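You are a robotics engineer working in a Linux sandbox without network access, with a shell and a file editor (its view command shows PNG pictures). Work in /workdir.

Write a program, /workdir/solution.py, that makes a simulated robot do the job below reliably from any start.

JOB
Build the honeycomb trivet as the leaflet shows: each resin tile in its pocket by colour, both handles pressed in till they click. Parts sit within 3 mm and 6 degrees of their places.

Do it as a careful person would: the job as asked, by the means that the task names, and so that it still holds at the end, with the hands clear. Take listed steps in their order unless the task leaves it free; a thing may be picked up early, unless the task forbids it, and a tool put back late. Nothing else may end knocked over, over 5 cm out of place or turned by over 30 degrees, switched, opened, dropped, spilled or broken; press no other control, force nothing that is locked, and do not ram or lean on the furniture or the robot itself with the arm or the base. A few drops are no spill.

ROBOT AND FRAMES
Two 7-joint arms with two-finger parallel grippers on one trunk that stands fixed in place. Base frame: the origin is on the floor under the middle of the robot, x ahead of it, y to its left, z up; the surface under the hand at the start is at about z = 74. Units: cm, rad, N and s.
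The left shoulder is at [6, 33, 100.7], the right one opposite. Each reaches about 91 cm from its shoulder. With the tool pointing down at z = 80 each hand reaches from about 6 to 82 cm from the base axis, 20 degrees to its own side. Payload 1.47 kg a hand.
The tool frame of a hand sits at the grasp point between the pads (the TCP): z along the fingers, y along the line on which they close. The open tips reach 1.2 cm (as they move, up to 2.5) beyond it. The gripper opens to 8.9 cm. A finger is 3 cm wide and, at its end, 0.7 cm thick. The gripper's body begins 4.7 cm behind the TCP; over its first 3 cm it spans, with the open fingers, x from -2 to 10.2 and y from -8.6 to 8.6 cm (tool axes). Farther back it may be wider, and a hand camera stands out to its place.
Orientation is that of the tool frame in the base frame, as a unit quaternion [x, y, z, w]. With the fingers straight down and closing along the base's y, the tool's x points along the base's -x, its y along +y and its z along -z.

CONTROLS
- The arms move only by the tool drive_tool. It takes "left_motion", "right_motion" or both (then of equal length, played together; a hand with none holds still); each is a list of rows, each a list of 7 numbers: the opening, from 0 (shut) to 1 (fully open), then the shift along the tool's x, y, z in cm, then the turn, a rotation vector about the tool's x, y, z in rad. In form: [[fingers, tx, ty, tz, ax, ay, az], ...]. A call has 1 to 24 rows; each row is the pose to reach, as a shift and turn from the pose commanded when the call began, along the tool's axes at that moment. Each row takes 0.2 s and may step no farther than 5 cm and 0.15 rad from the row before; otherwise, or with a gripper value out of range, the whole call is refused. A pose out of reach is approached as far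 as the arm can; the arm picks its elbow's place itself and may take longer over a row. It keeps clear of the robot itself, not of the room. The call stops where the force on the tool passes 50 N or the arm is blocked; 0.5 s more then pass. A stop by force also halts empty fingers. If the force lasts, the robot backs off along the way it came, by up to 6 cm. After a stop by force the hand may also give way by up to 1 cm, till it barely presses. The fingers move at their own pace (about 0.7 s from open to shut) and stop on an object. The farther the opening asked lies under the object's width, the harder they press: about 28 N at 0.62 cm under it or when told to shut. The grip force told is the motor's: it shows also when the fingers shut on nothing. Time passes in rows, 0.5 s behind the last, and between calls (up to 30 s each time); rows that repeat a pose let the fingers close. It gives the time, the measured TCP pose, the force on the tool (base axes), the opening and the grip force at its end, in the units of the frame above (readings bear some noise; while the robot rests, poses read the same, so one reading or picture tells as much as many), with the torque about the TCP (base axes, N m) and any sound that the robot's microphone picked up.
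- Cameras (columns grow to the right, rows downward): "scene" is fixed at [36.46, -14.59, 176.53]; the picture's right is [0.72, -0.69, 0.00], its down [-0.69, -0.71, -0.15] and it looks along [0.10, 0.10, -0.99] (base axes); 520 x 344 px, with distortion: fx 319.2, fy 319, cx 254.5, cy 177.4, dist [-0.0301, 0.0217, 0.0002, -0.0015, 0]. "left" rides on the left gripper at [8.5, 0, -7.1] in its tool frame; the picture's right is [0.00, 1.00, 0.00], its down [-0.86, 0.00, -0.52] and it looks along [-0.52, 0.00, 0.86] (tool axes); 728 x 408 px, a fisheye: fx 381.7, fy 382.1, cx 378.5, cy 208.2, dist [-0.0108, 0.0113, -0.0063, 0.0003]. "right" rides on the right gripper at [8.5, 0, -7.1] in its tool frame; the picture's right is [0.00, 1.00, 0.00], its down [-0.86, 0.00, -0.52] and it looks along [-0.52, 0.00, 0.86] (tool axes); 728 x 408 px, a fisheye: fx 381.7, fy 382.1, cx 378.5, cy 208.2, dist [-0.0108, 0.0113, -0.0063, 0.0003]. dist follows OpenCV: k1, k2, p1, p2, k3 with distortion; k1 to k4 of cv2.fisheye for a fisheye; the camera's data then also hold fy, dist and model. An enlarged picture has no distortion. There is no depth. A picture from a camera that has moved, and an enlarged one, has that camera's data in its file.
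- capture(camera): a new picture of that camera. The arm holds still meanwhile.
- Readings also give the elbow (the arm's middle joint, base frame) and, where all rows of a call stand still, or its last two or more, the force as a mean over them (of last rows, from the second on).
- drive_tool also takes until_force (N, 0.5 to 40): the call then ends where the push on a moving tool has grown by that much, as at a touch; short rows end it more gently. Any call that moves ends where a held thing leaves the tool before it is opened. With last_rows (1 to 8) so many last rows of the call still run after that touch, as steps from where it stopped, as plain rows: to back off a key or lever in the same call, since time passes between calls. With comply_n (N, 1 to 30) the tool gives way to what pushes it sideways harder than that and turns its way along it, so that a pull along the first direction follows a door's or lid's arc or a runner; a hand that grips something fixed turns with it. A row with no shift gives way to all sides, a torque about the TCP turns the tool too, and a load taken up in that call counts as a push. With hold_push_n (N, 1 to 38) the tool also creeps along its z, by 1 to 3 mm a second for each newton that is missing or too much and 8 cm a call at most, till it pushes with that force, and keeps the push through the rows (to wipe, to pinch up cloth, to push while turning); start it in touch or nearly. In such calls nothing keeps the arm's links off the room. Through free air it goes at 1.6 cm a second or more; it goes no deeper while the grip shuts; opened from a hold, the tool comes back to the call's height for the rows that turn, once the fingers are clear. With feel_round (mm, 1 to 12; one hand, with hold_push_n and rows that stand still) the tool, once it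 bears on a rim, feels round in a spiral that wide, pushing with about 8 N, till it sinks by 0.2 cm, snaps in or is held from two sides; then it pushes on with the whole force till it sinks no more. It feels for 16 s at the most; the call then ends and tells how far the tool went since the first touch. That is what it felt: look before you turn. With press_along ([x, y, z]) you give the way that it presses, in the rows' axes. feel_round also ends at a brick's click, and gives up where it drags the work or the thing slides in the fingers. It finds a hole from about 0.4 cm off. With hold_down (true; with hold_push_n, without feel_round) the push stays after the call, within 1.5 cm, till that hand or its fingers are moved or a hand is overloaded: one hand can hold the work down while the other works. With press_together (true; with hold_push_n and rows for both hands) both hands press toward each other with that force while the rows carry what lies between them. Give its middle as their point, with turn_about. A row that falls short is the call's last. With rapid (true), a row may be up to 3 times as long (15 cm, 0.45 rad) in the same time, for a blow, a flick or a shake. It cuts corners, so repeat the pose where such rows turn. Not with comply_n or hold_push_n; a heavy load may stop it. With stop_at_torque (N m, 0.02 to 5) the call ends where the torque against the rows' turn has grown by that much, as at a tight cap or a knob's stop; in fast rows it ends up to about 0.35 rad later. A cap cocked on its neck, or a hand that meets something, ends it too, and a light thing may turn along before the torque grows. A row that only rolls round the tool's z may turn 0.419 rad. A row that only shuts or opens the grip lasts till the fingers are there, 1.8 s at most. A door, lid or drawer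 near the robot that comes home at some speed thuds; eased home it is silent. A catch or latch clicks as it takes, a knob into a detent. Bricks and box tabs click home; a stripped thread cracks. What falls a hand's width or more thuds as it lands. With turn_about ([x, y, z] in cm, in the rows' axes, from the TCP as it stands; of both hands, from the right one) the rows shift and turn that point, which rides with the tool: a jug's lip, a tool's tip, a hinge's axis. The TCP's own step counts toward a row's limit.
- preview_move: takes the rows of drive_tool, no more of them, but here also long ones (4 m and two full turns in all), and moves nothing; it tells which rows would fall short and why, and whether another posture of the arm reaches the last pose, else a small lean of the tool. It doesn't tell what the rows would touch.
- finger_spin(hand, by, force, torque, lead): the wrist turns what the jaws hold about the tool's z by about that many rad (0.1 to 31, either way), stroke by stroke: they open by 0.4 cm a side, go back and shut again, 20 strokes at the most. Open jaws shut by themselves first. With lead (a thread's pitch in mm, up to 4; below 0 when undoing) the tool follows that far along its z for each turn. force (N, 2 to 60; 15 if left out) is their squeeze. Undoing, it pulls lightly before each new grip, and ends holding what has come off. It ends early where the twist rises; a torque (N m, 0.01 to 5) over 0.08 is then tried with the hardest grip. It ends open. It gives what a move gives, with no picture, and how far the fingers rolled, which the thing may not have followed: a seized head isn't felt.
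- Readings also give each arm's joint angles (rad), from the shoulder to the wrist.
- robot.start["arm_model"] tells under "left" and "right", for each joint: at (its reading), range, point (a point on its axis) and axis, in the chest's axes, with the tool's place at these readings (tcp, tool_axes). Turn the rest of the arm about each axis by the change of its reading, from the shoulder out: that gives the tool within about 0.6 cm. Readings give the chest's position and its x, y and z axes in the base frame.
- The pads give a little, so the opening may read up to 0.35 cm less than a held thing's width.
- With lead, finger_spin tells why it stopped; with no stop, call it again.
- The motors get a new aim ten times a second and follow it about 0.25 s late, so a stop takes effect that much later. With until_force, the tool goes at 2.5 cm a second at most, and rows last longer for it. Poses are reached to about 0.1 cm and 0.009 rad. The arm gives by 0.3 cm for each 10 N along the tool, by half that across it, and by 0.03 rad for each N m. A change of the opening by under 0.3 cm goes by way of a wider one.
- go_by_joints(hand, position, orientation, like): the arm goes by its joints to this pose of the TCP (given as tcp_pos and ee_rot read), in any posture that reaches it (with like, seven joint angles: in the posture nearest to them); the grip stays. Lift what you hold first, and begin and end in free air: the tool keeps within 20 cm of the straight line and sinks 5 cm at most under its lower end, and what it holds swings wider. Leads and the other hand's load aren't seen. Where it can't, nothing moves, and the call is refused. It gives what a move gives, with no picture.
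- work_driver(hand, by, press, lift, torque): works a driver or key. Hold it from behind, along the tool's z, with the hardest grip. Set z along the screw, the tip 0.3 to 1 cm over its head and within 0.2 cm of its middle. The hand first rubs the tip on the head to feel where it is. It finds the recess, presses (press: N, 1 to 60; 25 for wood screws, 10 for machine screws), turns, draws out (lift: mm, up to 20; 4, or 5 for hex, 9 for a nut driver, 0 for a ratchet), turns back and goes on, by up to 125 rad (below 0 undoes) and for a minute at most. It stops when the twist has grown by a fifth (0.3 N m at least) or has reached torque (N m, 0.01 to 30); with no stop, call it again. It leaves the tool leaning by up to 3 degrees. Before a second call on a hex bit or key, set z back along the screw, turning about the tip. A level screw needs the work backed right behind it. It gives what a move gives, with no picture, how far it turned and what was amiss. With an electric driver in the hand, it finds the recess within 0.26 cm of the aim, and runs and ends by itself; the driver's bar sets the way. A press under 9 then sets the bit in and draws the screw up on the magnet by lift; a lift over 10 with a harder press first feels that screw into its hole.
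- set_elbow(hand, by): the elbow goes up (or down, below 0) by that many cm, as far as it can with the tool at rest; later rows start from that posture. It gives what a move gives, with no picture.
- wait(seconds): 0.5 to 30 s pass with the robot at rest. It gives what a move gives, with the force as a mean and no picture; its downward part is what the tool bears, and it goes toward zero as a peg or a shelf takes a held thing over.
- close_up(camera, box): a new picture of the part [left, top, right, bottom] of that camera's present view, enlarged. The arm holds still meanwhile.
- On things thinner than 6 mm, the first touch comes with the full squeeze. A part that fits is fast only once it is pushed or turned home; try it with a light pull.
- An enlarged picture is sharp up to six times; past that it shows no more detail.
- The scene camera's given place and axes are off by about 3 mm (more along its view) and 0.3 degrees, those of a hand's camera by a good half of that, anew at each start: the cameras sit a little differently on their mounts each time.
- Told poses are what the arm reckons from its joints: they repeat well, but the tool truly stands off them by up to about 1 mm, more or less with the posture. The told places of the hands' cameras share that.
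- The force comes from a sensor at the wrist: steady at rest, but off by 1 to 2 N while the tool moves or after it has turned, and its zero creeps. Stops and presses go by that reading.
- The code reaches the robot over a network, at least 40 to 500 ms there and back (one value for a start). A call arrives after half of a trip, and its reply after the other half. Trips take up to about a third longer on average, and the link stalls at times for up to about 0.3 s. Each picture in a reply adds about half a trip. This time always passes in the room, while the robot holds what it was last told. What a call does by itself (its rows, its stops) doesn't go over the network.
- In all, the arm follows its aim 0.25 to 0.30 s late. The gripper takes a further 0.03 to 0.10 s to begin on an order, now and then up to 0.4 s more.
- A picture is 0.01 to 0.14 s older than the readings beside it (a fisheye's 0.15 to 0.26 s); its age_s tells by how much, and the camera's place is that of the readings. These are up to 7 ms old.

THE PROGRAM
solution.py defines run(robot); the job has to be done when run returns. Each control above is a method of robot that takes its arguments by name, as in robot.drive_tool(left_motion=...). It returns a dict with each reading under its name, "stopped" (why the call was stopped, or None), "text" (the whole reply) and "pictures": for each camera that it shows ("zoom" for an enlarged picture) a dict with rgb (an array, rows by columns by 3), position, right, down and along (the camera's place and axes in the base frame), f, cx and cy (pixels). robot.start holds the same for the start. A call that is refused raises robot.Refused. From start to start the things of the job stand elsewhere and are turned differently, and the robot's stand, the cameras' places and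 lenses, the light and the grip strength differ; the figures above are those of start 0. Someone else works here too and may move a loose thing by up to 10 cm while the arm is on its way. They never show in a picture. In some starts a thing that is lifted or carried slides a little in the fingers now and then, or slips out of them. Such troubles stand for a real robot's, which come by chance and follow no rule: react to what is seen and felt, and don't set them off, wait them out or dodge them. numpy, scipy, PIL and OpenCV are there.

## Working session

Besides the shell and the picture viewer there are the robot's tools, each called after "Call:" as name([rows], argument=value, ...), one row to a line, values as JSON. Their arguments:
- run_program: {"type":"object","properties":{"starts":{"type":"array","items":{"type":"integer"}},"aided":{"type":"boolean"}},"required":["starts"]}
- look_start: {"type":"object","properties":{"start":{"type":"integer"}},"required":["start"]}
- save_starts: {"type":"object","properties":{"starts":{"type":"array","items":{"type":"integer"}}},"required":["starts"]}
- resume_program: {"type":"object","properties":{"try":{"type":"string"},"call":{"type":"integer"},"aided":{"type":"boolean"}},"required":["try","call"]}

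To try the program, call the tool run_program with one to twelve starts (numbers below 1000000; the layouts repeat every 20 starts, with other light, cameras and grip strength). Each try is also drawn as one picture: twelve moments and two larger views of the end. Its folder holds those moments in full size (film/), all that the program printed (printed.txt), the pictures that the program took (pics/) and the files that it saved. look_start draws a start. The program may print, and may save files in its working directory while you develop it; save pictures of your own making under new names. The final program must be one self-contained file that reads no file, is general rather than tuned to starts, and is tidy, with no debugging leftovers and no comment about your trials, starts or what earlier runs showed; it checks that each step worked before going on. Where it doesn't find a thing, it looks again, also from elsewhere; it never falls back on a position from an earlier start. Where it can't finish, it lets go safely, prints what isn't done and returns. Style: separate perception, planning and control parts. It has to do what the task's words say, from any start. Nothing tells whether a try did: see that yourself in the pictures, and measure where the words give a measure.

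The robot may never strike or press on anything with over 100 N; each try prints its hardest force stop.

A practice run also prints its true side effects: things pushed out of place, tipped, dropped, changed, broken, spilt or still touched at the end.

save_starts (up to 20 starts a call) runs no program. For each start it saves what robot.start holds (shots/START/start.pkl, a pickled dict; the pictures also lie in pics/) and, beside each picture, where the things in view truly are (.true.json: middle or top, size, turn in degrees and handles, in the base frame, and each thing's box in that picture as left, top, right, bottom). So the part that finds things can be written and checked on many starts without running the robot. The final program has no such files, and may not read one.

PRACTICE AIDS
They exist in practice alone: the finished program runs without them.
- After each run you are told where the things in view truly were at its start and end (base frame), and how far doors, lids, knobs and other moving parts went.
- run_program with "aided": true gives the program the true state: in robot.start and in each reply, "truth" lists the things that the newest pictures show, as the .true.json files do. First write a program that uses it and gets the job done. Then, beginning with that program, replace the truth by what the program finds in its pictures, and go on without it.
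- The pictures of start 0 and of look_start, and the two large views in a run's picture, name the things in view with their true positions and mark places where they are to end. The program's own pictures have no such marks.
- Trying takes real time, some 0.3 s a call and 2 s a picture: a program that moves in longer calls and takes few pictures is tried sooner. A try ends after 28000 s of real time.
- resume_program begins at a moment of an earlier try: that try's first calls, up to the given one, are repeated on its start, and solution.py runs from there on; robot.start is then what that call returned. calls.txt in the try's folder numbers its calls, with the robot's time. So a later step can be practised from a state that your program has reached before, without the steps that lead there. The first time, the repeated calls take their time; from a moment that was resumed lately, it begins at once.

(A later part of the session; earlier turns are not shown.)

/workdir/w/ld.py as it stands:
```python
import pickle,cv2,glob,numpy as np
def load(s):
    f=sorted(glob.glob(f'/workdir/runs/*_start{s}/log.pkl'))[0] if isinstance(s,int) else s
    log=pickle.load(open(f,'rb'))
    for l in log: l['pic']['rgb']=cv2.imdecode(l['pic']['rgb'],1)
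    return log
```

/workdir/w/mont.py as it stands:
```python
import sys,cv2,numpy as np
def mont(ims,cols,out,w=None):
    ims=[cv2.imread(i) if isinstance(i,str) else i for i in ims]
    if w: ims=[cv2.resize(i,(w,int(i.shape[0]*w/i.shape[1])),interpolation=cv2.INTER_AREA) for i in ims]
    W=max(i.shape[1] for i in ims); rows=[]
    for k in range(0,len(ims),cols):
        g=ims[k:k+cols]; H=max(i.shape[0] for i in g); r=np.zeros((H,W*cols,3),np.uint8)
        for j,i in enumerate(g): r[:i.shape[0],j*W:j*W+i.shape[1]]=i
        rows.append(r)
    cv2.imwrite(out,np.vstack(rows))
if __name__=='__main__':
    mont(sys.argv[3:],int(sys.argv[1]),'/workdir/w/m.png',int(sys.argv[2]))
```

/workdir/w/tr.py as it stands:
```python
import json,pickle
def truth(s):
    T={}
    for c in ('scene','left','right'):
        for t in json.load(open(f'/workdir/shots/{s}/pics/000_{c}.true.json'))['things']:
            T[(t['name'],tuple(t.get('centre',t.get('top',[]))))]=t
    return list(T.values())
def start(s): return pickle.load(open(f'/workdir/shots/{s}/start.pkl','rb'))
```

```bash
cd /workdir; cat src/e_plan.py src/f_control.py
```

```text
# =============================================================================
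# Planning
# =============================================================================

APPROACH = 4.5      # height from which a part or a seat is approached
LONGEST_STRETCH = 64.0
BOARDS_HEIGHT = 1.8     # of the parts' boards with their racks


@dataclass(frozen=True)
class Reach:
    """What one arm can get to. The sign is 1 for the left arm and -1 for the right one."""
    sign: int

    @property
    def shoulder(self):
        return np.array([6.0, 33.0 * self.sign, 100.7])

    @property
    def rest(self):
        """A pose that is out of the other arm's way."""
        return pose((42, 54 * self.sign, 106), tool_rotation(1.4 * self.sign))

    def azimuth(self, point):
        x, y, _ = point - self.shoulder
        return math.atan2(y, x)

    @staticmethod
    def wrist(tool):
        return transform(tool, (0, 0, -24.7))

    def stretch(self, tool):
        """Distance from the shoulder to the end of the forearm."""
        wrist = self.wrist(tool) - self.shoulder
        along = wrist @ tool[:3, 2]
        return math.hypot(along, np.linalg.norm(wrist - along * tool[:3, 2]) - 7.6)

    def middle_yaw(self, tool):
        """The yaw at which the last joint stands in the middle of its one turn."""
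        return self.azimuth(self.wrist(tool)) + math.pi

    def twist(self, tool):
        return wrap(swing_and_yaw(tool[:3, :3])[1] - self.middle_yaw(tool))

    def strain(self, tool):
        """A cost that grows toward the arm's limits and is infinite beyond them."""
        stretch, twist, wrist = self.stretch(tool), abs(self.twist(tool)), self.wrist(tool)
        if (not 21 < stretch < LONGEST_STRETCH or twist > math.pi - 0.3
                or tool[2, 2] > -0.6 or wrist[0] < 27 or wrist[1] * self.sign < -22):
            return math.inf
        return (0.08 * max(stretch - 60, 0) ** 2 + 0.1 * max(28 - stretch, 0)
                + 4 * max(twist - 2.35, 0))

    def viewpoint(self, mount, target, away, ahead, aside, twist):
        """A tool pose whose camera sees the target from so far away, at two angles off its z."""
        ray = unit(np.array([-math.sin(ahead), math.tan(aside), math.cos(ahead)]))
        azimuth = self.azimuth(target)
        outward = np.array([math.sin(azimuth), -math.cos(azimuth), 0.0])
        for swing in np.arange(0, 0.9, 0.04):
            rotation = turn(*outward * swing) @ tool_rotation(azimuth + self.sign * twist)
            tool = pose(target - rotation @ (ray * away + mount[:3, 3]), rotation)
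            if self.stretch(tool) < LONGEST_STRETCH - 1.5:
                break
        return tool


# ---- Keeping clear of things -------------------------------------------------

@lru_cache(maxsize=None)
def hand_points(opening):
    """Points all over the fingers, densest on their tips, and points over the rest of the hand."""
    dense = np.vstack([lattice(piece, 0.35) for piece in finger_boxes(opening)])
    fingers = [dense[dense[:, 2] > tip_reach(opening) - 1.5]]
    fingers += [lattice(piece, 1.0) for piece in finger_boxes(opening)]
    return np.vstack(fingers), np.vstack([lattice(piece, 1.5) for piece in body_boxes(opening)])


def hand_blocks(tool, opening):
    return [transform(tool, piece) for piece in finger_boxes(opening) + body_boxes(opening)]


class Clutter:
    """Distances to the things that aren't part of the job, each taken as reaching the table."""

    GRID = Grid((16, 104), (-70, 74), 0.5)
    LEVELS = TABLE_Z + np.arange(0, 32, 0.5)

    def __init__(self, points):
        heights = np.zeros(self.GRID.shape)
        heights[0, 0] = TABLE_Z + 0.1
        np.maximum.at(heights, self.GRID.cells(points), points[:, 2])
        free = heights[..., None] < self.LEVELS
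        self.field = self.GRID.cell * (ndimage.distance_transform_edt(free)
                                       - ndimage.distance_transform_edt(~free))

    def gap(self, points):
        level = np.searchsorted(self.LEVELS[:-1], points[:, 2] - 0.25)
        return self.field[(*self.GRID.cells(points), level)].min()


class Room:
    """The clutter and the convex blocks that a move has to keep clear of."""

    def __init__(self, clutter, blocks):
        self.clutter = clutter
        self.blocks = [(block.min(0) - 2.5, block.max(0) + 2.5,
                        np.unique(ConvexHull(block).equations.round(5), axis=0)) for block in blocks]

    def gap(self, points):
        """Distance to the nearest block, up to 2.5 cm; below zero inside one."""
        gap = 2.5
        for low, high, faces in self.blocks:
            near = points[((points > low) & (points < high)).all(1)]
            gap = (near @ faces[:, :3].T + faces[:, 3]).max(1).min(initial=gap)
        return gap

    def risk(self, tool, opening):
        """A cost for bringing the hand down to this pose; infinite where it can't get there."""
        fingers, body = (transform(tool, points) for points in hand_points(round(opening, 1)))
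        near, far = (min(self.gap(points + way_out(tool) * height) for height in (0, 1.5))
                     for points in (fingers, body))
        far = min(far, body[:, 2].min() - TABLE_Z - BOARDS_HEIGHT)
        if near < 0.05 or far < 0.4:
            return math.inf
        return (2 * max(0.5 - near, 0) + max(1.5 - far, 0)
                + 0.25 * max(2.2 - self.clutter.gap(np.vstack([fingers, body])), 0) ** 2)

    def is_clear(self, points):
        return self.gap(points) > 1.2 and self.clutter.gap(points) > 1.5

    def vacant(self, spots):
        """Those of the spots on the table that have room round them."""
        disc = np.vstack([ring(6.0, 16), ring(3.0, 8), ring(0.0, 1)])
        return [spot for spot in spots if self.is_clear(spot + disc)]


def way_out(tool):
    """The most upward direction in the plane of the pads."""
    return unit(UP - tool[:3, 1] * tool[2, 1])


def above(tool, height=APPROACH):
    return shifted(tool, way_out(tool) * height)


def glide(reach, start, end, step, twist=None):
    """Even steps between two tool poses, turning the way that the last joint allows."""
    (swing0, yaw0), (swing1, _) = swing_and_yaw(start[:3, :3]), swing_and_yaw(end[:3, :3])
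    near = reach.middle_yaw(start) + (reach.twist(start) if twist is None else twist)
    yaw0, yaw1 = near + wrap(yaw0 - near), reach.middle_yaw(end) + reach.twist(end)
    angle = abs(yaw1 - yaw0) + np.linalg.norm(swing1 - swing0)
    count = max(1, math.ceil(max(distance(start, end) / step, angle / 0.14)))
    states = np.linspace([*start[:3, 3], *swing0, yaw0], [*end[:3, 3], *swing1, yaw1], count + 1)
    return [pose(state[:3], turn(*state[3:6]) @ tool_rotation(state[6])) for state in states[1:]]


def route(reach, room, start, end, points):
    """Waypoints that carry these tool-frame points over everything, as low as will do."""
    for height in np.arange(min(start[2, 3], end[2, 3]), TABLE_Z + 36, 1.5):
        first, last = (shifted(tool, UP * max(height - tool[2, 3], 0)) for tool in (start, end))
        swept = (transform(tool, points) for tool in glide(reach, first, last, 2.0))
        if height > TABLE_Z + 20 or all(
                cloud[:, 2].min() > TABLE_Z + BOARDS_HEIGHT + 1 and room.is_clear(cloud) for cloud in swept):
            return [first] * (distance(start, first) > 0) + [last] * (distance(last, end) > 0) + [end]
    return [end]


# ---- Choosing a grip ---------------------------------------------------------

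DEEP_GRIP, SHALLOW_GRIP, BAR_GRIP = 1.05, 0.55, 1.2
LEANS = (0.0, 0.15, -0.15, 0.3, -0.3, 0.42, -0.42, 0.54, -0.54, 0.66, -0.66)
RELEASE_SLACK = 0.6


@dataclass
class Grip:
    tool: np.ndarray        # the tool's pose in the part's frame
    width: float
    slack: float            # how much wider the fingers are as they come down
    cost: float
    drop: float = 0.0       # the part is let go so far above its seat


def pinch(rotation, lean, width, point):
    """A leaning tool pose whose finger tips, or their lower corners, reach down to a point."""
    share = np.clip(lean / 0.5, -1, 1)
    tip = (0.7 * FINGER_HALF * -share, 0, tip_reach(width))
    overhang = (FINGER_HALF - abs(tip[0])) * abs(math.sin(lean))
    return pose(point - rotation[:, 2] * overhang, rotation @ turn(y=lean)) @ inverse(pose(tip))


def tile_grips():
    """Across two flats. No finger fits between seated tiles, so there the rim alone is held."""
    for lean, slack in itertools.product(LEANS, (1.6, 0.8)):
        for depth, cost, drop in ((DEEP_GRIP, 0.0, 0.0), (SHALLOW_GRIP, 2.0, SHALLOW_GRIP + 0.08)):
            tool = pinch(tool_rotation(math.pi / 2), lean, TILE_ACROSS, -UP * depth)
            yield Grip(tool, TILE_ACROSS, slack, cost + (1 + cost) * abs(lean) + 0.4 * (slack < 1), drop)


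def bar_grips():
    """Across the bar's width, from its top."""
    for lean, x in itertools.product(LEANS, (0.0, 1.4, -1.4, 2.4, -2.4)):
        for depth, slack, cost in ((BAR_GRIP, 1.6, 0.0), (BAR_GRIP - 0.3, 0.9, 0.3)):
            point = np.array([x, 0, -depth - 1.2 * abs(lean)])
            yield Grip(pinch(tool_rotation(0), lean, BAR_WIDTH, point), BAR_WIDTH, slack,
                       cost + 1.5 * abs(lean) + 0.4 * abs(x))


def leg_grips():
    """On a leg of a handle that lies on its side; a lean keeps the tips off what the pegs touch."""
    for x, camera, lean in itertools.product((-LEG_X, LEG_X), (1, -1), (0.42, 0.25, 0.0)):
        rotation = turn(x=-math.pi / 2) @ tool_rotation(-camera * math.pi / 2, camera * lean)
        corner = (-camera * FINGER_HALF, 0, tip_reach(2 * LEG_RADIUS))
        point = (x, -0.55, -BAR_HEIGHT - 0.22 - 1.35 * math.tan(lean))
        yield Grip(pose(point, rotation) @ inverse(pose(corner)), 2 * LEG_RADIUS, 1.4, 2.1 - 5 * lean)


def grips_for(part, frame):
    grips = tile_grips if part.is_tile else leg_grips if part.lies_on_side(frame) else bar_grips
    return sorted(grips(), key=lambda grip: grip.cost)


def best_frame(reach, room, frames, grip, slack, lift=0.0):
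    """Of several poses of a part, the one where this grip is easiest: (cost, pose)."""
    best = math.inf, None
    for frame in frames:
        tool = shifted(frame @ grip.tool, UP * lift)
        cost = max(reach.strain(tool), reach.strain(above(tool)))
        if cost < best[0]:
            cost += room.risk(tool, grip.width + slack)
        if cost < best[0]:
            best = cost, frame
    return best


@dataclass
class Move:
    """One arm takes a part at its source pose and brings it to its goal pose."""
    reach: Reach
    grip: Grip
    source: np.ndarray
    goal: np.ndarray
    cost: float


def plan_move(reaches, room, part, frame, goals, room_at_source=None):
    """The easiest way to bring a part to one of the goals, or None."""
    sources = part.likenesses(frame)
    goals = [like for goal in goals for like in part.likenesses(goal)]
    best, lowest = None, math.inf
    for grip, reach in itertools.product(grips_for(part, frame), reaches):
        if grip.cost >= lowest:
            break
        taking, source = best_frame(reach, room_at_source or room, sources, grip, grip.slack)
        if grip.cost + taking < lowest:
            placing, goal = best_frame(reach, room, goals, grip, RELEASE_SLACK, grip.drop)
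            if grip.cost + taking + placing < lowest:
                lowest = grip.cost + taking + placing
                best = Move(reach, grip, source, goal, lowest)
    return best


def plan_landing(reach, room, part, grip, goal, frame):
    """For a part in the hand: the likeness of its goal to go to, and the height to let go at."""
    likes = sorted(part.likenesses(goal), key=lambda like: abs(like - frame)[:3, :3].sum())
    for drop in (0.0, 0.4, 0.5, 0.6, 0.7, 0.8, 1.0, 1.2) if part.is_tile else (0.0,):
        for choice in (likes[:1], likes[1:]):
            _, best = best_frame(reach, room, choice, grip, RELEASE_SLACK, drop)
            if best is not None:
                return best, drop
    return None, 0.0


def plan_handover(reaches, room, part, frame, goals):
    """Two moves that stand a lying handle up: one hand holds it out, the other takes its bar."""
    plans = []
    for (giver, taker), yaw in itertools.product(itertools.permutations(reaches), (0.0, 0.4, -0.4)):
        meeting = pose((46, 0, TABLE_Z + 12), turn(z=yaw) @ turn(x=0.56 * giver.sign))
        giving = plan_move([giver], room, part, frame, [meeting])
        if giving:
            hand = hand_blocks(giving.goal @ giving.grip.tool, giving.grip.width + RELEASE_SLACK)
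            taking = plan_move([taker], room, part, meeting, goals, Room(room.clutter, hand))
            if taking:
                plans.append((giving.cost + taking.cost + abs(yaw), giving, taking))
    return min(plans, key=lambda plan: plan[0])[1:] if plans else None


def plan_relay(reaches, room, part, frame, spots):
    """A move to a free place, for a part that can't be brought to its seat from where it is."""
    level = turn(x=math.pi / 2 * part.lies_on_side(frame))
    height = -part.lowest(pose(rotation=level))
    for spot in room.vacant(spots)[:24:3]:
        goals = [pose(spot + UP * height, turn(z=yaw) @ level) for yaw in np.arange(4) * math.pi / 2]
        move = plan_move(reaches, room, part, frame, goals)
        if move:
            return move
    return None


def plan_press(reaches, room, point):
    """An arm and a pose that set the shut finger tips on a point: (reach, pose)."""
    frames = [pose(point, turn(z=yaw)) for yaw in np.arange(12) * SIXTH / 2]
    options = []
    for reach, lean in itertools.product(reaches, (0.0, 0.3, -0.3, 0.5, -0.5)):
        corner = (-FINGER_HALF * np.sign(lean), 0, tip_reach(0))
        grip = Grip(pose(rotation=tool_rotation(0, lean)) @ inverse(pose(corner)), 0.0, 0.0, abs(lean))
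        cost, frame = best_frame(reach, room, frames, grip, 0.0, 0.2)
        if frame is not None:
            options.append((cost + 2 * grip.cost, reach, frame @ grip.tool))
    return min(options, key=lambda option: option[0])[1:] if options else None


def plan_topple(reaches, room, part, frame):
    """A stroke of the shut finger tips that tips an upended part over: (reach, start, end)."""
    corners = np.vstack(part.solid(frame))
    top = np.array([*corners.mean(0)[:2], corners[:, 2].max() - 1.0])
    top += 0 if part.is_tile else LEG_X * frame[:3, 0]
    across = unit(frame[:3, 2 if part.is_tile else 1] * (1, 1, 0))
    for way in sorted((across, -across), key=lambda way: way[0]):
        press = plan_press(reaches, room, top - 3.5 * way)
        if press:
            return *press, shifted(press[1], 4.5 * way)
    return None


# =============================================================================
# Control
# =============================================================================

class Setback(Exception):
    """A step didn't work; the job looks again and goes on from what it finds."""


class Rig:
    """The robot's calls. Every reply brings both arms' readings up to date."""

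    def __init__(self, robot):
        self.robot = robot
        self.sounds = ""
        self.arms = [Arm(self, "left", Reach(1)), Arm(self, "right", Reach(-1))]

    def call(self, name, **arguments):
        try:
            reply = getattr(self.robot, name)(**arguments)
        except self.robot.Refused as refusal:
            raise Setback(f"{name} was refused: {refusal}") from refusal
        for arm in self.arms:
            arm.read(reply)
        self.sounds += str(reply.get("heard") or "")
        DEBUG("  ~", name, reply.get("heard"), reply["stopped"]) if reply.get("heard") or (reply["stopped"] and "until_force" not in arguments) else 0
        return reply

    @property
    def clicked(self):
        """Whether a catch was heard to take, and not to pop open again."""
        return self.sounds.rfind("snap") > self.sounds.rfind("pop")


class Arm:
    """One arm with its hand and its camera."""

    ROWS = 22
    POSTURE = [-0.5, -0.1, 0.0, 1.8, 0.0, 1.4, -2.2]    # elbow up, upper arm untwisted

    def __init__(self, rig, side, reach):
        self.rig, self.side, self.reach = rig, side, reach
        self.read(rig.robot.start)
        self.asked = self.opening
        self.aim, self.readings = self.tool, 1
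        self.still, self.posed = True, False
        self.correction, self.cast = np.eye(4), None
        self.lens = View(rig.robot.start["pictures"][side])
        self.mount = inverse(self.tool) @ self.lens.told

    def read(self, reply):
        if f"{self.side}_tcp_pos" in reply:
            self.tool = pose(reply[f"{self.side}_tcp_pos"],
                             Rotation.from_quat(reply[f"{self.side}_ee_rot"]).as_matrix())
            self.opening = reply[f"{self.side}_opening"]
            self.joints = reply[f"{self.side}_joint angles"]
            self.twist = self.joints[6] * self.reach.sign

    def drive(self, tools, **options):
        """Plays poses as rows. Those count from the commanded pose, which is kept track of."""
        rows = [[min(self.asked / FULL_OPENING, 1.0), *difference(self.aim, tool).tolist()]
                for tool in tools]
        reply = self.rig.call("drive_tool", **{f"{self.side}_motion": rows}, **options)
        self.aim, self.still = tools[-1], False
        if reply["stopped"]:
            self.aim, self.readings = self.tool, 0
        return reply

    def move(self, *waypoints, step=4.8):
        """Moves through free air and checks that the tool got there."""
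        waypoints = list(waypoints)
        while waypoints:
            tools = []
            while waypoints and len(tools) < self.ROWS:
                start, twist = (tools[-1], None) if tools else (self.aim, self.twist)
                tools += glide(self.reach, start, waypoints[0], step, twist)
                if len(tools) <= self.ROWS:
                    waypoints.pop(0)
            tools = tools[:self.ROWS]
            stopped = self.drive(tools + tools[-1:] * 2)["stopped"]
            miss = difference(self.aim, self.tool)
            size = max(np.linalg.norm(miss[:3]), 20 * np.linalg.norm(miss[3:]))
            self.readings = min(self.readings + 1, 3) if size < 0.4 else 1
            self.aim = nudged(self.aim, miss / self.readings)
            if stopped or size > 1.5:
                raise Setback(stopped.split(";")[0] if stopped else f"the {self.side} hand fell short")

    def settle(self, tool, tolerance):
        """Moves to a pose near by; each move lands a little differently, so it tries again."""
        for _ in range(5):
            self.move(tool, step=2.0)
            miss = transform(self.tool, (0, 0, 4)) - transform(tool, (0, 0, 4))
            if np.linalg.norm(miss * (1, 1, 0.5)) < tolerance:
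                break

    def feel(self, tool, force, step=0.15):
        """Creeps toward a pose, but no farther than to a touch with this force."""
        step = max(step, distance(self.aim, tool) / self.ROWS)
        return self.drive(glide(self.reach, self.aim, tool, step), until_force=force)

    def work_in(self, force):
        """Pushes down and feels round until what is held sinks or snaps in."""
        self.drive([self.aim] * 3, hold_push_n=force, feel_round=3,
                   press_along=(-self.tool[2, :3]).tolist())
        self.aim, self.readings = self.tool, 0

    def rise(self):
        self.move(above(self.aim), step=1.5)

    def fingers(self, opening):
        self.asked = float(np.clip(opening, 0, FULL_OPENING))
        self.drive([self.aim] * 2)

    @property
    def holds(self):
        return self.opening > self.asked + 0.35

    @property
    def wound_up(self):
        return not self.posed or abs(self.joints[2]) > 1.2

    def untwist(self):
        """At its resting place, takes up the posture from which the whole table is reached."""
        rest, self.posed = self.reach.rest, True
        self.rig.call("go_by_joints", hand=self.side, position=rest[:3, 3].tolist(), like=self.POSTURE,
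                      orientation=Rotation.from_matrix(rest[:3, :3]).as_quat().tolist())
        self.aim, self.readings = self.tool, 1

    def view(self, picture):
        hand = hand_blocks(self.tool, self.opening)[:10]
        if self.cast is None:
            self.cast = colour_cast(View(picture, hand))
        return View(picture, hand, self.correction, self.cast)

    def come_to_rest(self):
        if not self.still:
            self.rig.call("wait", seconds=0.6)
            self.still = True

    def capture(self):
        self.come_to_rest()
        return self.view(self.rig.call("capture", camera=self.side)["pictures"][self.side])

    def zoom(self, point, radius):
        """An enlarged picture of a ball round a point."""
        self.come_to_rest()
        self.lens.frame = self.tool @ self.mount
        half = min(radius * self.lens.scale(point), self.lens.size[1] / 2 - 1)
        middle = np.clip(self.lens.project(point), half, self.lens.size - half)
        corner = (middle - half).astype(int)
        frame = [*corner.tolist(), *(corner + int(2 * half)).tolist()]
        return self.view(self.rig.call("close_up", camera=self.side, box=frame)["pictures"]["zoom"])
```

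```bash
cd /workdir; cat src/g_job.py; cat w/debug.py; cat mk.sh
```

```text
# =============================================================================
# The job
# =============================================================================

# Stations from which an arm pictures its half of the table: x, y, z, yaw and lean.
# The second round is for what the first one didn't show.
SURVEYS = (((53, 38, 108, 0.6, 0.1), (67, 27, 104, 0.35, 0.05), (61, 9, 105, 0.1, 0.05),
            (50, 20, 108, 0.2, 0.1), (40, 7, 110, 0.0, 0.15), (39, 30, 110, 0.5, 0.15)),
           ((43, 50, 108, 1.0, 0.2), (60, 44, 106, 0.8, 0.0), (64, 16, 103, 1.3, 0.0),
            (57, -2, 104, 0.9, 0.0), (44, 2, 108, 0.9, 0.1), (38, 18, 108, 0.3, 0.3)))
REACHES = (Reach(1), Reach(-1))
TRIES = 10              # steps and setbacks for each part


@dataclass(eq=False)
class Item:
    """A part of the kit and what is known of it."""
    part: Part
    frame: np.ndarray = None    # None while it isn't found
    unsure: bool = False        # it may have left that place
    seat: np.ndarray = None     # its place on the base, once it is at it
    home: bool = False          # a tile was felt to lie in its pocket, a handle has clicked
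    stuck: bool = False         # it hangs on its pocket's rim in spite of pressing
    tries: int = 0

    def forget(self):
        self.frame, self.unsure, self.seat, self.home = None, False, None, False


class Bench:
    """What is known of the table, and the looking that keeps it up to date."""

    def __init__(self, rig):
        self.arms = rig.arms
        self.items = [Item(part) for part in (*TILES.values(), WALNUT, WALNUT)]
        self.base = None
        self.clutter = Clutter(np.zeros((0, 3)))
        self.spots = []
        self.snags = []         # blocks where the fingers met something unseen
        self.calibrated = False
        self.stale = True       # the whole table has to be looked at

    def blocks(self, without=None):
        return [block for item in self.items if item is not without and item.frame is not None
                for block in item.part.solid(item.frame)]

    def room(self, without=None):
        base = [] if self.base is None else [transform(self.base, BASE.blocks[0])]
        return Room(self.clutter, self.blocks(without) + base + self.snags)

    def seats(self, item):
        """The places on the base that are open to an item, the one that suits it best first."""
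        if item.part.is_tile:
            return [TILE_SEATS[item.part.paint]]
        twin, = (other for other in self.items if other.part is item.part and other is not item)

        def detour(seat):
            goal = self.base @ seat
            return distance(goal, item.frame) - (0 if twin.frame is None else distance(goal, twin.frame))

        return sorted((seat for seat in HANDLE_SEATS if seat is not twin.seat), key=detour)

    def seat_under(self, item, radius):
        return next((seat for seat in self.seats(item)
                     if np.linalg.norm((self.base @ seat - item.frame)[:2, 3]) < radius), None)

    def set_base(self, frame):
        for item in self.items:
            if item.seat is not None:
                item.frame = frame @ inverse(self.base) @ item.frame
        self.base = frame

    # ---- Getting about ----

    def arm(self, reach):
        """An arm in a good posture, with the other one out of its way."""
        other, arm = sorted(self.arms, key=lambda arm: arm.reach == reach)
        self.park(other)
        if arm.wound_up:
            self.park(arm)
        return arm

    def arm_near(self, frame):
        return self.arm(Reach(1 if frame[1, 3] > 0 else -1))

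    def park(self, arm):
        if distance(arm.tool, arm.reach.rest) > 3:
            self.travel(arm, arm.reach.rest)
        if arm.wound_up:
            arm.untwist()

    def travel(self, arm, tool, held=None):
        points = np.vstack(hand_points(round(max(arm.opening, arm.asked), 1)))[::3]
        if held:
            load = lattice(np.vstack(held.part.model.blocks), 1.0)
            points = np.vstack([points, transform(inverse(arm.tool) @ held.frame, load)])
        with carrying(arm, held):
            arm.move(*route(arm.reach, self.room(held), arm.aim, tool, points))

    def look(self, arm, frame, radius, *viewpoint):
        """An enlarged picture from a viewpoint, taken between the open fingers."""
        arm.asked = FULL_OPENING
        self.travel(arm, arm.reach.viewpoint(arm.mount, frame[:3, 3], *viewpoint))
        return arm.zoom(frame[:3, 3], radius)

    # ---- Finding things ----

    def survey(self, stations):
        views = []
        for reach in REACHES:
            arm = self.arm(reach)
            arm.asked = 0.45
            for x, y, z, yaw, lean in stations:
                self.travel(arm, pose((x, y * reach.sign, z), tool_rotation(yaw * reach.sign, lean)))
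                views.append(arm.capture())
        return views

    def take_stock(self):
        """Finds the base, the clutter and every part whose place isn't known."""
        self.snags = []
        for stations, twist in zip(SURVEYS, (0.8, 2.0)):
            views = self.survey(stations)
            KEEP("survey", views=views)
            if stations is SURVEYS[0]:
                self.clutter = Clutter(np.vstack([basket_points(views), tall_things(views)]))
                self.spots = bare_spots(views)
            self.stale = not self.find_base(views)
            if not self.stale and self.find_parts(views, twist):
                break
        if self.stale:
            raise Setback("the base wasn't found")

    def find_base(self, views):
        if not self.calibrated:
            self.base = spot_base(views)
            self.calibrated = all(self.calibrate(self.arm(reach)) for reach in REACHES[::-1])
            return self.calibrated
        if self.inspect(self.arm_near(self.base)):
            return True
        frame = spot_base(views)
        backward = abs(wrap(heading(frame) - heading(self.base))) > math.pi / 2
        self.set_base(nudged(frame, (0, 0, 0, 0, 0, math.pi * backward)))
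        return self.inspect(self.arm_near(self.base))

    def calibrate(self, arm):
        views = [self.look(arm, self.base, 16, away, 0.4, aside * arm.reach.sign, twist)
                 for away, aside, twist in ((33, 0, 0.6), (30, 0, 2.6), (24, -0.25, 1.2))]
        result = calibrate(views, self.base)
        KEEP("cal", views=views, base=self.base)
        if result:
            arm.correction, base = result
            for view in views:
                view.frame = view.told @ arm.correction
            self.base = orient_base(views, base)
        DEBUG("base", bool(result), self.base[:3, 3], math.degrees(heading(self.base)))
        return bool(result)

    def find_parts(self, views, twist):
        """Follows up the likeliest places of the missing parts; tells whether all were found."""
        for item in self.items:
            if (item.frame is not None and item.seat is None
                    and np.percentile(item.part.paint_shares(item.frame, views), 70) < 0.5):
                item.forget()
        lost = [item for item in self.items if item.frame is None]
        places = {part.name: spot_part(part, views, self.base)
                  for part in {item.part.name: item.part for item in lost}.values()}
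        for _ in range(4):
            leads = [(item, places[item.part.name].pop(0)) for item in lost
                     if item.frame is None and places[item.part.name]]
            for item, rough in sorted(leads, key=lambda lead: -lead[1][1, 3]):
                self.examine(item, rough, twist)
        return all(item.frame is not None for item in lost)

    def examine(self, item, rough, twist=0.8):
        """Looks for an item from close by, and notes where it is, if it is there."""
        part, arm = item.part, self.arm_near(rough)
        views = [self.look(arm, rough, 7 if part.is_tile else 9, 26, 0.38, aside, twist)
                 for aside in (-0.35, 0.35)]
        item.forget()
        frame = locate_part(part, rough, views)
        KEEP("exam", views=views, part=part.name, rough=rough, frame=frame)
        if frame is not None and not any(other.frame is not None and distance(other.frame, frame) < 1.2
                                         for other in self.items):
            item.frame = frame
            item.seat = self.seat_under(item, 0.6) if tilt(frame) < 0.3 else None

    def verify(self, item):
        """Looks for an item where it was last."""
        rough = shifted(item.frame, UP * min(TABLE_Z + 1.5 - item.part.lowest(item.frame), 0))
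        item.seat = self.seat_under(item, 2.0)
        if item.seat is not None:
            self.inspect(self.arm_near(self.base))
        if item.unsure:
            self.examine(item, rough)

    def track_base(self, views):
        frame = follow_base(self.base, [view.covered(self.blocks()) for view in views])
        if frame is None:
            self.stale = True
        else:
            self.set_base(frame)
        return frame is not None

    def inspect(self, arm):
        """Pictures the trivet and checks what is on it; tells whether the base was there."""
        views = [self.look(arm, self.base, 15, 31, 0.42, aside, 0.8) for aside in (-0.3, 0.3)]
        KEEP("check", views=views, base=self.base, seats=[(i.part.name, i.seat) for i in self.items if i.seat is not None], blocks=self.blocks())
        if not self.track_base(views):
            return False
        for view in views:      # so that places count from the base as each picture shows it
            seen = fit(BASE, self.base, [view.covered(self.blocks())], STEADY, (0.2, 0.1, 0.1))
            view.frame = self.base @ inverse(seen.frame) @ view.frame
        for item in (item for item in self.items if item.seat is not None):
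            goal = self.base @ item.seat
            if looks_seated(item.part, goal, views) and (item.home or right_colour(item.part, goal, views)):
                item.frame, item.unsure = goal, False
            else:
                item.home, item.unsure = False, True
        return True


@contextmanager
def carrying(arm, item):
    """Lets an item's pose follow the hand, however the moves end."""
    start = arm.tool
    try:
        yield
    finally:
        if item:
            item.frame = arm.tool @ inverse(start) @ item.frame


class Job:
    """Puts the parts in, in the leaflet's order, and checks each step."""

    def __init__(self, robot):
        self.rig = Rig(robot)
        self.bench = Bench(self.rig)
        self.held = {}          # arm: item

    # ---- Taking and letting go ----

    def grasp(self, arm, item, move, cover=()):
        """From just above a part: looks once more, goes down and shuts the fingers."""
        part, grip = item.part, move.grip
        item.unsure = True
        view = arm.zoom(move.source[:3, 3], 7).covered(cover)
        frame = follow_part(part, move.source, [view], doubt=3.0 if cover else 1.0)
        KEEP("pre", views=[view], part=part.name, guess=move.source, frame=frame, blocks=self.bench.blocks(item))
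        if frame is None:
            raise Setback(f"the {part.name} isn't where it was")
        tool = frame @ grip.tool
        arm.settle(above(tool, 2.0), 0.15)
        arm.feel(tool, 5, 0.3)
        if distance(arm.tool, tool) > 0.4:
            DEBUG(" snag", difference(tool, arm.tool))
            self.bench.snags += hand_blocks(arm.tool, arm.opening)[0:4:3]
            raise Setback(f"something is in the way beside the {part.name}")
        arm.fingers(grip.width - 0.8)
        DEBUG(" grip", arm.opening, difference(tool, arm.tool)[:3])
        if abs(arm.opening - grip.width) > 0.4:
            raise Setback(f"the fingers missed the {part.name}")
        item.frame, item.seat, self.held[arm] = frame, None, item

    def take(self, item, move):
        arm = self.bench.arm(move.reach)
        DEBUG(">", item.part.name, arm.side, "lean", math.pi - tilt(move.source @ move.grip.tool), move.grip.drop, move.cost)
        arm.asked = move.grip.width + move.grip.slack
        self.bench.travel(arm, above(move.source @ move.grip.tool))
        self.grasp(arm, item, move)
        with carrying(arm, item):
            arm.rise()
        return arm

    def let_go(self, arm, slack=RELEASE_SLACK):
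        arm.fingers(arm.opening + slack)
        self.held.pop(arm, None)
        arm.rise()

    def check_hold(self, arm, item):
        """Measures how a part sits in the fingers now; gives the picture."""
        if not arm.holds:
            raise Setback(f"the {item.part.name} has left the fingers")
        view = arm.zoom(item.frame[:3, 3], 7)
        frame = locate_held(item.part, item.frame, arm.tool, [view])
        KEEP("held", views=[view], part=item.part.name, guess=item.frame, frame=frame, tool=arm.tool)
        if frame is None:
            raise Setback(f"the {item.part.name} isn't in the fingers as it should be")
        item.frame = frame
        return view

    def set_down(self, arm, item, spots):
        """Lowers a held part onto the first of the spots that the arm can reach."""
        foot = np.array([*item.frame[:2, 3], item.part.lowest(item.frame)])
        for tool in (shifted(arm.tool, spot - foot + 2 * UP) for spot in spots):
            if arm.reach.strain(tool) < math.inf:
                self.bench.travel(arm, tool, item)
                break
        with carrying(arm, item):
            arm.feel(shifted(arm.aim, UP * (TABLE_Z - 0.3 - item.part.lowest(item.frame))), 4, 0.25)
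        self.let_go(arm, 1.2)

    def hand_over(self, item, giving, taking):
        """Passes a lying handle from one hand to the other, which gets it by the bar."""
        taker = self.bench.arm(taking.reach)
        giver = self.take(item, giving)
        self.bench.travel(giver, giving.goal @ giving.grip.tool, item)
        self.check_hold(giver, item)
        with carrying(giver, item):
            giver.move(giving.goal @ inverse(item.frame) @ giver.tool)
        aside = np.array([0.0, 14.0 * taker.reach.sign, 0.0])
        ready = above(taking.source @ taking.grip.tool)
        taker.asked = taking.grip.width + taking.grip.slack
        taker.move(shifted(ready, aside + 8 * UP), ready)
        self.grasp(taker, item, taking, hand_blocks(giver.tool, giver.opening)[:6])
        giver.fingers(giver.opening + RELEASE_SLACK)
        del self.held[giver]
        back = nudged(giver.aim, (0, 0, -APPROACH, 0, 0, 0))
        giver.move(back, step=1.5)
        giver.move(shifted(back, 8 * UP - aside), giver.reach.rest)
        return taker

    def free_hands(self):
        """Puts down what is still held, and takes the fingers up from between things."""
        arms = sorted(self.rig.arms, key=lambda arm: arm in self.held)
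        for arm, other in (arms, arms[::-1]):
            item = self.held.get(arm)
            if item and arm.holds and other not in self.held:
                self.bench.park(other)
                self.set_down(arm, item, self.bench.room(item).vacant(self.bench.spots))
            elif item or arm.tool[2, 3] < TABLE_Z + 16:
                self.let_go(arm)

    # ---- Putting a part in ----

    def bring(self, arm, item, seat):
        """Carries a part over its seat and measures both.

        Gives the tool pose that seats it, and the height above that at which to let go.
        """
        bench = self.bench
        for looks in range(4):
            grip = Grip(inverse(item.frame) @ arm.tool, arm.opening, RELEASE_SLACK, 0.0)
            goal, drop = plan_landing(arm.reach, bench.room(item), item.part, grip,
                                      bench.base @ seat, item.frame)
            if goal is None:
                break
            tool = goal @ grip.tool
            if looks and (abs(difference(above(tool), arm.tool)) < (1, 1, 1, 0.1, 0.1, 0.1)).all():
                return tool, drop
            bench.travel(arm, above(tool), item)
            if not bench.track_base([self.check_hold(arm, item), arm.capture()]):
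                raise Setback("the base isn't where it was")
        raise Setback(f"the {item.part.name} can't be seated the way it is held")

    def lower_tile(self, arm, tool, drop):
        """Lowers a tile till it touches or has to be let go; tells whether the pocket took it."""
        arm.feel(above(tool, drop or -0.3), 4)
        DEBUG(" in", difference(tool, arm.tool), drop)
        return arm.tool[2, 3] - tool[2, 3] < max(drop + 0.25, POCKET_DEPTH - TILE_BEVEL)

    def click_handle(self, arm, tool):
        """Presses a handle in, feeling for the holes if need be; tells whether it clicked."""
        self.rig.sounds = ""
        arm.feel(above(tool, -0.2), 4)
        DEBUG(" touch", difference(tool, arm.tool))
        for force in (9, 13):
            if arm.holds and not self.rig.clicked:
                arm.work_in(force)
                DEBUG(" in", difference(tool, arm.tool))
        return self.rig.clicked

    def put_in(self, arm, item, seat):
        for _ in range(3):
            tool, drop = self.bring(arm, item, seat)
            with carrying(arm, item):
                arm.move(above(tool, 2.6))
                arm.settle(above(tool, max(1.1, drop + 0.2)), 0.07)
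                if self.lower_tile(arm, tool, drop) if item.part.is_tile else self.click_handle(arm, tool):
                    break
                arm.rise()
        else:
            raise Setback(f"the {item.part.name} wouldn't go in")
        if not arm.holds:
            raise Setback(f"the {item.part.name} has left the fingers")
        on_floor = abs(arm.tool[2, 3] - tool[2, 3]) < 0.2
        item.seat = seat
        self.let_go(arm)
        item.home = on_floor if item.part.is_tile else self.rig.clicked
        self.bench.inspect(arm)

    def ready_tips(self, reach, tool):
        """Brings shut fingers to just above a pose."""
        arm = self.bench.arm(reach)
        arm.asked = 0.0
        self.bench.travel(arm, above(tool))
        arm.settle(above(tool, 1.2), 0.15)
        return arm

    def press_tile(self, item):
        """Feels whether a tile lies on its pocket's floor, and slides it off the rim if not."""
        goal = self.bench.base @ item.seat
        plan = plan_press(REACHES, self.bench.room(item), (*item.frame[:2, 3], goal[2, 3]))
        if not plan:
            raise Setback(f"no hand gets at the {item.part.name}")
        arm, tool = self.ready_tips(*plan), plan[1]
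        arm.feel(above(tool, -0.3), 4)
        DEBUG(" press", difference(tool, arm.tool), difference(goal, item.frame))
        if arm.tool[2, 3] - tool[2, 3] > 0.15:
            askew = wrap(heading(item.frame) - heading(goal), SIXTH)
            slide = pose((*goal[:2, 3], -0.15), turn(z=-askew)) @ pose((*-item.frame[:2, 3], 0))
            arm.drive(glide(arm.reach, arm.aim, slide @ arm.aim, 0.08))
            arm.feel(shifted(arm.aim, -0.8 * UP), 6)
            DEBUG(" slid", difference(tool, arm.tool))
        if arm.tool[2, 3] - tool[2, 3] > 0.15:
            arm.work_in(6)
            DEBUG(" worked", difference(tool, arm.tool))
        on_floor = -0.45 < arm.tool[2, 3] - tool[2, 3] < 0.15
        arm.rise()
        item.home, item.stuck = on_floor, not on_floor
        if on_floor:
            self.bench.inspect(arm)
        else:
            self.bench.examine(item, goal)

    def topple(self, item):
        plan = plan_topple(REACHES, self.bench.room(), item.part, item.frame)
        if not plan:
            raise Setback(f"no hand gets at the {item.part.name}")
        reach, start, end = plan
        arm = self.ready_tips(reach, start)
        item.unsure = True
        arm.feel(start, 4, 0.3)
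        arm.feel(end, 5, 0.3)

    def install(self, item):
        """Takes a part to its seat, or else to a place from which it can be taken there."""
        bench = self.bench
        scene = REACHES, bench.room(item), item.part, item.frame
        for seat in bench.seats(item):
            if item.part.lies_on_side(item.frame):
                moves = plan_handover(*scene, [bench.base @ seat])
                arm = moves and self.hand_over(item, *moves)
            else:
                move = plan_move(*scene, [bench.base @ seat])
                arm = move and self.take(item, move)
            if arm:
                return self.put_in(arm, item, seat)
        move = plan_relay(*scene, bench.spots)
        if not move:
            bench.stale = item.unsure = True
            raise Setback(f"no hand gets at the {item.part.name}")
        arm = self.take(item, move)
        bench.travel(arm, shifted(move.goal @ move.grip.tool, 2 * UP), item)
        return self.set_down(arm, item, [])

    # ---- The whole ----

    def next_item(self):
        """Tiles in the leaflet's order, then the handles; of those, one that has fallen first."""
        def rank(item):
            return (not item.part.is_tile, item.frame is None or not item.part.lies_on_side(item.frame))

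        return min((item for item in self.bench.items if not item.home and item.tries < TRIES),
                   key=rank, default=None)

    def advance(self, item):
        """Looks at what is in doubt, and takes the step that an item needs next."""
        bench = self.bench
        self.free_hands()
        if bench.stale:
            bench.take_stock()
        for other in bench.items:
            if other.unsure:
                bench.verify(other)
        if item.frame is None:
            bench.take_stock()
        if item.frame is None:
            item.tries += 3
            raise Setback(f"the {item.part.name} wasn't found")
        if item.part.is_upended(item.frame):
            self.topple(item)
        elif item.part.is_tile and item.seat is not None and not item.stuck:
            self.press_tile(item)
        else:
            item.stuck = False
            self.install(item)

    def attempt(self, step, *arguments):
        try:
            step(*arguments)
        except Setback as setback:
            print(f"Setback: {setback}.")

    def build(self):
        for arm in self.rig.arms:
            self.attempt(self.bench.park, arm)
        while item := self.next_item():
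            item.tries += 1
            self.attempt(self.advance, item)

    def finish(self):
        self.attempt(self.free_hands)
        for arm in self.rig.arms:
            self.attempt(self.bench.park, arm)
        missing = [item.part.name for item in self.bench.items if not item.home]
        print(f"Not in place: {', '.join(missing)}." if missing else "The trivet is built.")


def run(robot):
    job = Job(robot)
    try:
        job.build()
    finally:
        job.finish()


import pickle
np.set_printoptions(precision=2, suppress=True, linewidth=200)
_count = itertools.count()
def _short(a):
    if isinstance(a, (float, np.floating)): return round(float(a), 2)
    if isinstance(a, tuple): return ' '.join(str(_short(b)) for b in a)
    return a
import builtins
def DEBUG(*a): builtins.print(*map(_short, a), file=open('debug.txt', 'a'))
def print(*a): builtins.print(*a); DEBUG(*a)
def SOUND(r):
    return [l for l in r['text'].split('\n') if not l.startswith(('t:', 'left_', 'right_', 'chest', 'left j', 'right j', 'stops so', 'stopped in'))], [k for k in r if 'sound' in k or 'heard' in k]
def KEEP(tag, **k):
    for key in k:
        if key.startswith('views'):
            k[key] = [dict(rgb=cv2.imencode('.png', v.rgb)[1], size=v.size, cast=v.cast, told=v.told, frame=v.frame, focal=v.focal, centre=v.centre, fisheye=v.fisheye, hidden=cv2.imencode('.png', v.hidden.astype(np.uint8))[1]) for v in k[key]]
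    pickle.dump(k, open(f'k{next(_count):03d}_{tag}.pkl', 'wb'))
cd /workdir; cat src/[a-z]_*.py w/debug.py "$@" > solution.py; python -m py_compile solution.py
```

```bash
cd /workdir; ls -la runs/014_start204 runs/014_start204/* | head -60; cat runs/014_start204/printed.txt; cat runs/014_start204/calls.txt | head -45; free -m; echo; ls runs/014_start215 | head; head -20 runs/014_start215/debug.txt; sed -n 35,70p runs/014_start215/calls.txt; cat w/dev.py
```

```text
-rw-r--r-- 1 agent agent     746 Jan  1  1970 runs/014_start204/calls.txt
-rw-r--r-- 1 agent agent 1524925 Jan  1  1970 runs/014_start204/film.png
-rw-r--r-- 1 agent agent 4862241 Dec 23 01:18 runs/014_start204/k000_survey.pkl
-rw-r--r-- 1 agent agent       0 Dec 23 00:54 runs/014_start204/printed.txt
-rw-r--r-- 1 agent agent   83672 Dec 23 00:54 runs/014_start204/solution.py

runs/014_start204:
total 6348
drwxr-xr-x  4 agent agent    4096 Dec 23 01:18 .
drwxr-xr-x 46 agent agent    4096 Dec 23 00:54 ..
-rw-r--r--  1 agent agent     746 Jan  1  1970 calls.txt
drwxr-xr-x  2 agent agent    4096 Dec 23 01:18 film
-rw-r--r--  1 agent agent 1524925 Jan  1  1970 film.png
-rw-r--r--  1 agent agent 4862241 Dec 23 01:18 k000_survey.pkl
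drwxr-xr-x  2 agent agent    4096 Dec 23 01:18 pics
-rw-r--r--  1 agent agent       0 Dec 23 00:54 printed.txt
-rw-r--r--  1 agent agent   83672 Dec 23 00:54 solution.py

runs/014_start204/film:
total 2924
drwxr-xr-x 2 agent agent   4096 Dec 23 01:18 .
drwxr-xr-x 4 agent agent   4096 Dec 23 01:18 ..
-rw-r--r-- 1 agent agent 262775 Jan  1  1970 00_0s.png
-rw-r--r-- 1 agent agent 243254 Jan  1  1970 01_7s.png
-rw-r--r-- 1 agent agent 244262 Jan  1  1970 02_13s.png
-rw-r--r-- 1 agent agent 241978 Jan  1  1970 03_26s.png
-rw-r--r-- 1 agent agent 238922 Jan  1  1970 04_33s.png
-rw-r--r-- 1 agent agent 241503 Jan  1  1970 05_39s.png
-rw-r--r-- 1 agent agent 244588 Jan  1  1970 06_45s.png
-rw-r--r-- 1 agent agent 242317 Jan  1  1970 07_51s.png
-rw-r--r-- 1 agent agent 241361 Jan  1  1970 08_57s.png
-rw-r--r-- 1 agent agent 243949 Jan  1  1970 09_68s.png
-rw-r--r-- 1 agent agent 246324 Jan  1  1970 10_74s.png
-rw-r--r-- 1 agent agent 269440 Jan  1  1970 11_76s.png

runs/014_start204/pics:
total 5536
drwxr-xr-x 2 agent agent   4096 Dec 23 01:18 .
drwxr-xr-x 4 agent agent   4096 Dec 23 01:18 ..
-rw-r--r-- 1 agent agent    269 Jan  1  1970 000_left.json
-rw-r--r-- 1 agent agent 344029 Jan  1  1970 000_left.png
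-rw-r--r-- 1 agent agent    271 Jan  1  1970 000_right.json
-rw-r--r-- 1 agent agent 394030 Jan  1  1970 000_right.png
-rw-r--r-- 1 agent agent    277 Jan  1  1970 000_scene.json
-rw-r--r-- 1 agent agent 295506 Jan  1  1970 000_scene.png
-rw-r--r-- 1 agent agent    271 Jan  1  1970 009_left.json
-rw-r--r-- 1 agent agent 348156 Jan  1  1970 009_left.png
-rw-r--r-- 1 agent agent    272 Jan  1  1970 013_left.json
-rw-r--r-- 1 agent agent 355684 Jan  1  1970 013_left.png
-rw-r--r-- 1 agent agent    271 Jan  1  1970 017_left.json
-rw-r--r-- 1 agent agent 355694 Jan  1  1970 017_left.png
-rw-r--r-- 1 agent agent    273 Jan  1  1970 020_left.json
-rw-r--r-- 1 agent agent 356760 Jan  1  1970 020_left.png
-rw-r--r-- 1 agent agent    265 Jan  1  1970 024_left.json
-rw-r--r-- 1 agent agent 336150 Jan  1  1970 024_left.png
-rw-r--r-- 1 agent agent    274 Jan  1  1970 028_left.json
-rw-r--r-- 1 agent agent 363669 Jan  1  1970 028_left.png
-rw-r--r-- 1 agent agent    275 Jan  1  1970 033_right.json
-rw-r--r-- 1 agent agent 407804 Jan  1  1970 033_right.png
-rw-r--r-- 1 agent agent    276 Jan  1  1970 037_right.json
1 4.3 s drive_tool
2 7.0 s go_by_joints
3 10.6 s drive_tool
4 13.1 s go_by_joints
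5 15.8 s drive_tool
6 17.2 s wait
7 17.6 s capture
8 19.9 s drive_tool
9 21.4 s wait
10 21.8 s capture
11 24.3 s drive_tool
12 25.8 s wait
13 26.2 s capture
14 28.5 s drive_tool
15 30.0 s wait
16 30.4 s capture
17 32.7 s drive_tool
18 34.2 s wait
19 34.5 s capture
20 37.1 s drive_tool
21 38.6 s wait
22 39.0 s capture
23 42.1 s drive_tool
24 44.8 s drive_tool
25 46.3 s wait
26 46.9 s capture
27 49.2 s drive_tool
28 50.9 s wait
29 52.5 s capture
30 55.1 s drive_tool
31 56.8 s wait
32 58.3 s capture
33 60.9 s drive_tool
34 62.6 s wait
35 63.8 s capture
36 66.4 s drive_tool
37 68.0 s wait
38 69.4 s capture
39 72.2 s drive_tool
40 73.9 s wait
41 75.4 s capture
               total        used        free      shared  buff/cache   available
Mem:            3984         365        3037          13         812        3619
Swap:              0           0           0

calls.txt
debug.txt
film
film.png
k000_survey.pkl
k001_cal.pkl
k002_survey.pkl
k003_cal.pkl
k004_survey.pkl
k005_cal.pkl
base False [46.23  9.4  76.86] 5.86
base False [46.56  9.34 76.72] 5.8
Setback: the base wasn't found.
base False [46.25  9.39 76.87] 5.95
base False [46.59  9.35 76.73] 5.82
Setback: the base wasn't found.
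Setback: the right hand fell short.
Setback: the right hand fell short.
Setback: the right hand fell short.
Setback: the right hand fell short.
Setback: the right hand fell short.
Setback: the right hand fell short.
Setback: the right hand fell short.
Setback: the right hand fell short.
Setback: the right hand fell short.
Setback: the right hand fell short.
Setback: the right hand fell short.
Setback: the right hand fell short.
Setback: the right hand fell short.
Setback: the right hand fell short.
35 47.0 s capture
36 48.9 s drive_tool
37 50.1 s wait
38 50.2 s capture
39 52.4 s drive_tool
40 53.6 s wait
41 53.7 s capture
42 69.7 s drive_tool
43 70.9 s wait
44 71.0 s close_up
45 75.1 s drive_tool
46 76.3 s wait
47 76.5 s close_up
48 79.8 s drive_tool
49 81.0 s wait
50 81.1 s close_up
51 84.9 s drive_tool
52 87.0 s drive_tool
53 88.2 s wait
54 88.3 s capture
55 90.2 s drive_tool
56 91.4 s wait
57 91.5 s capture
58 93.8 s drive_tool
59 95.0 s wait
60 95.1 s capture
61 97.2 s drive_tool
62 98.4 s wait
63 98.5 s capture
64 100.2 s drive_tool
65 101.4 s wait
66 101.5 s capture
67 103.8 s drive_tool
68 105.0 s wait
69 105.3 s capture
70 108.5 s drive_tool
import glob,sys,time
exec(''.join(open(f).read() for f in sorted(glob.glob('/workdir/src/[a-z]_*.py'))))
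def DEBUG(*a):
    if VERBOSE: print(*a)
VERBOSE=False
from ld import load
from tr import truth,start
from mont import mont
np.set_printoptions(precision=3,suppress=True,linewidth=170)
def view_of(l): return View(l['pic'],[transform(l['tool'],b) for b in finger_boxes(l['opening'])+body_boxes(l['opening'])[:4]])
def start_views(s):
    d=start(s); return [view_of(dict(pic=d['pictures'][k],opening=8.87,tool=pose(d[k+'_tcp_pos'],Rotation.from_quat(d[k+'_ee_rot']).as_matrix()))) for k in ('left','right')]
def draw(view,model,frame,col=(0,255,0),im=None):
    im=view.rgb[:,:,::-1].copy() if im is None else im
    for p in view.project(transform(frame,outline(model,frame,view)[0])): cv2.circle(im,tuple(int(v*8) for v in p),16,col,-1,cv2.LINE_AA,3)
    return im
OLD=[22,26,27,31,33,37];NEW=[43,45,52,53,54]
import pickle
def kept(run,tag=''):
    out=[]
    for f in sorted(glob.glob(f'/workdir/runs/{run}/k*_{tag}*.pkl')):
        k=pickle.load(open(f,'rb')); k['file']=f.split('/')[-1]
        for key in k:
            if key.startswith('views'):
                V=[]
                for d in k[key]:
                    v=View.__new__(View); v.__dict__.update(d); v.rgb=cv2.imdecode(v.rgb,1); v.hidden=cv2.imdecode(v.hidden,0)>0; v.cast=d.get('cast',(0,0)); V.append(v)
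                k[key]=V
        out.append(k)
    return out

def balanced(V):
    n=len(V)//2
    for h in (V[:n],V[n:]):
        c=colour_cast(h[0])
        for v in h: v.cast=c; v.__dict__.pop('features',None)
    return V
```

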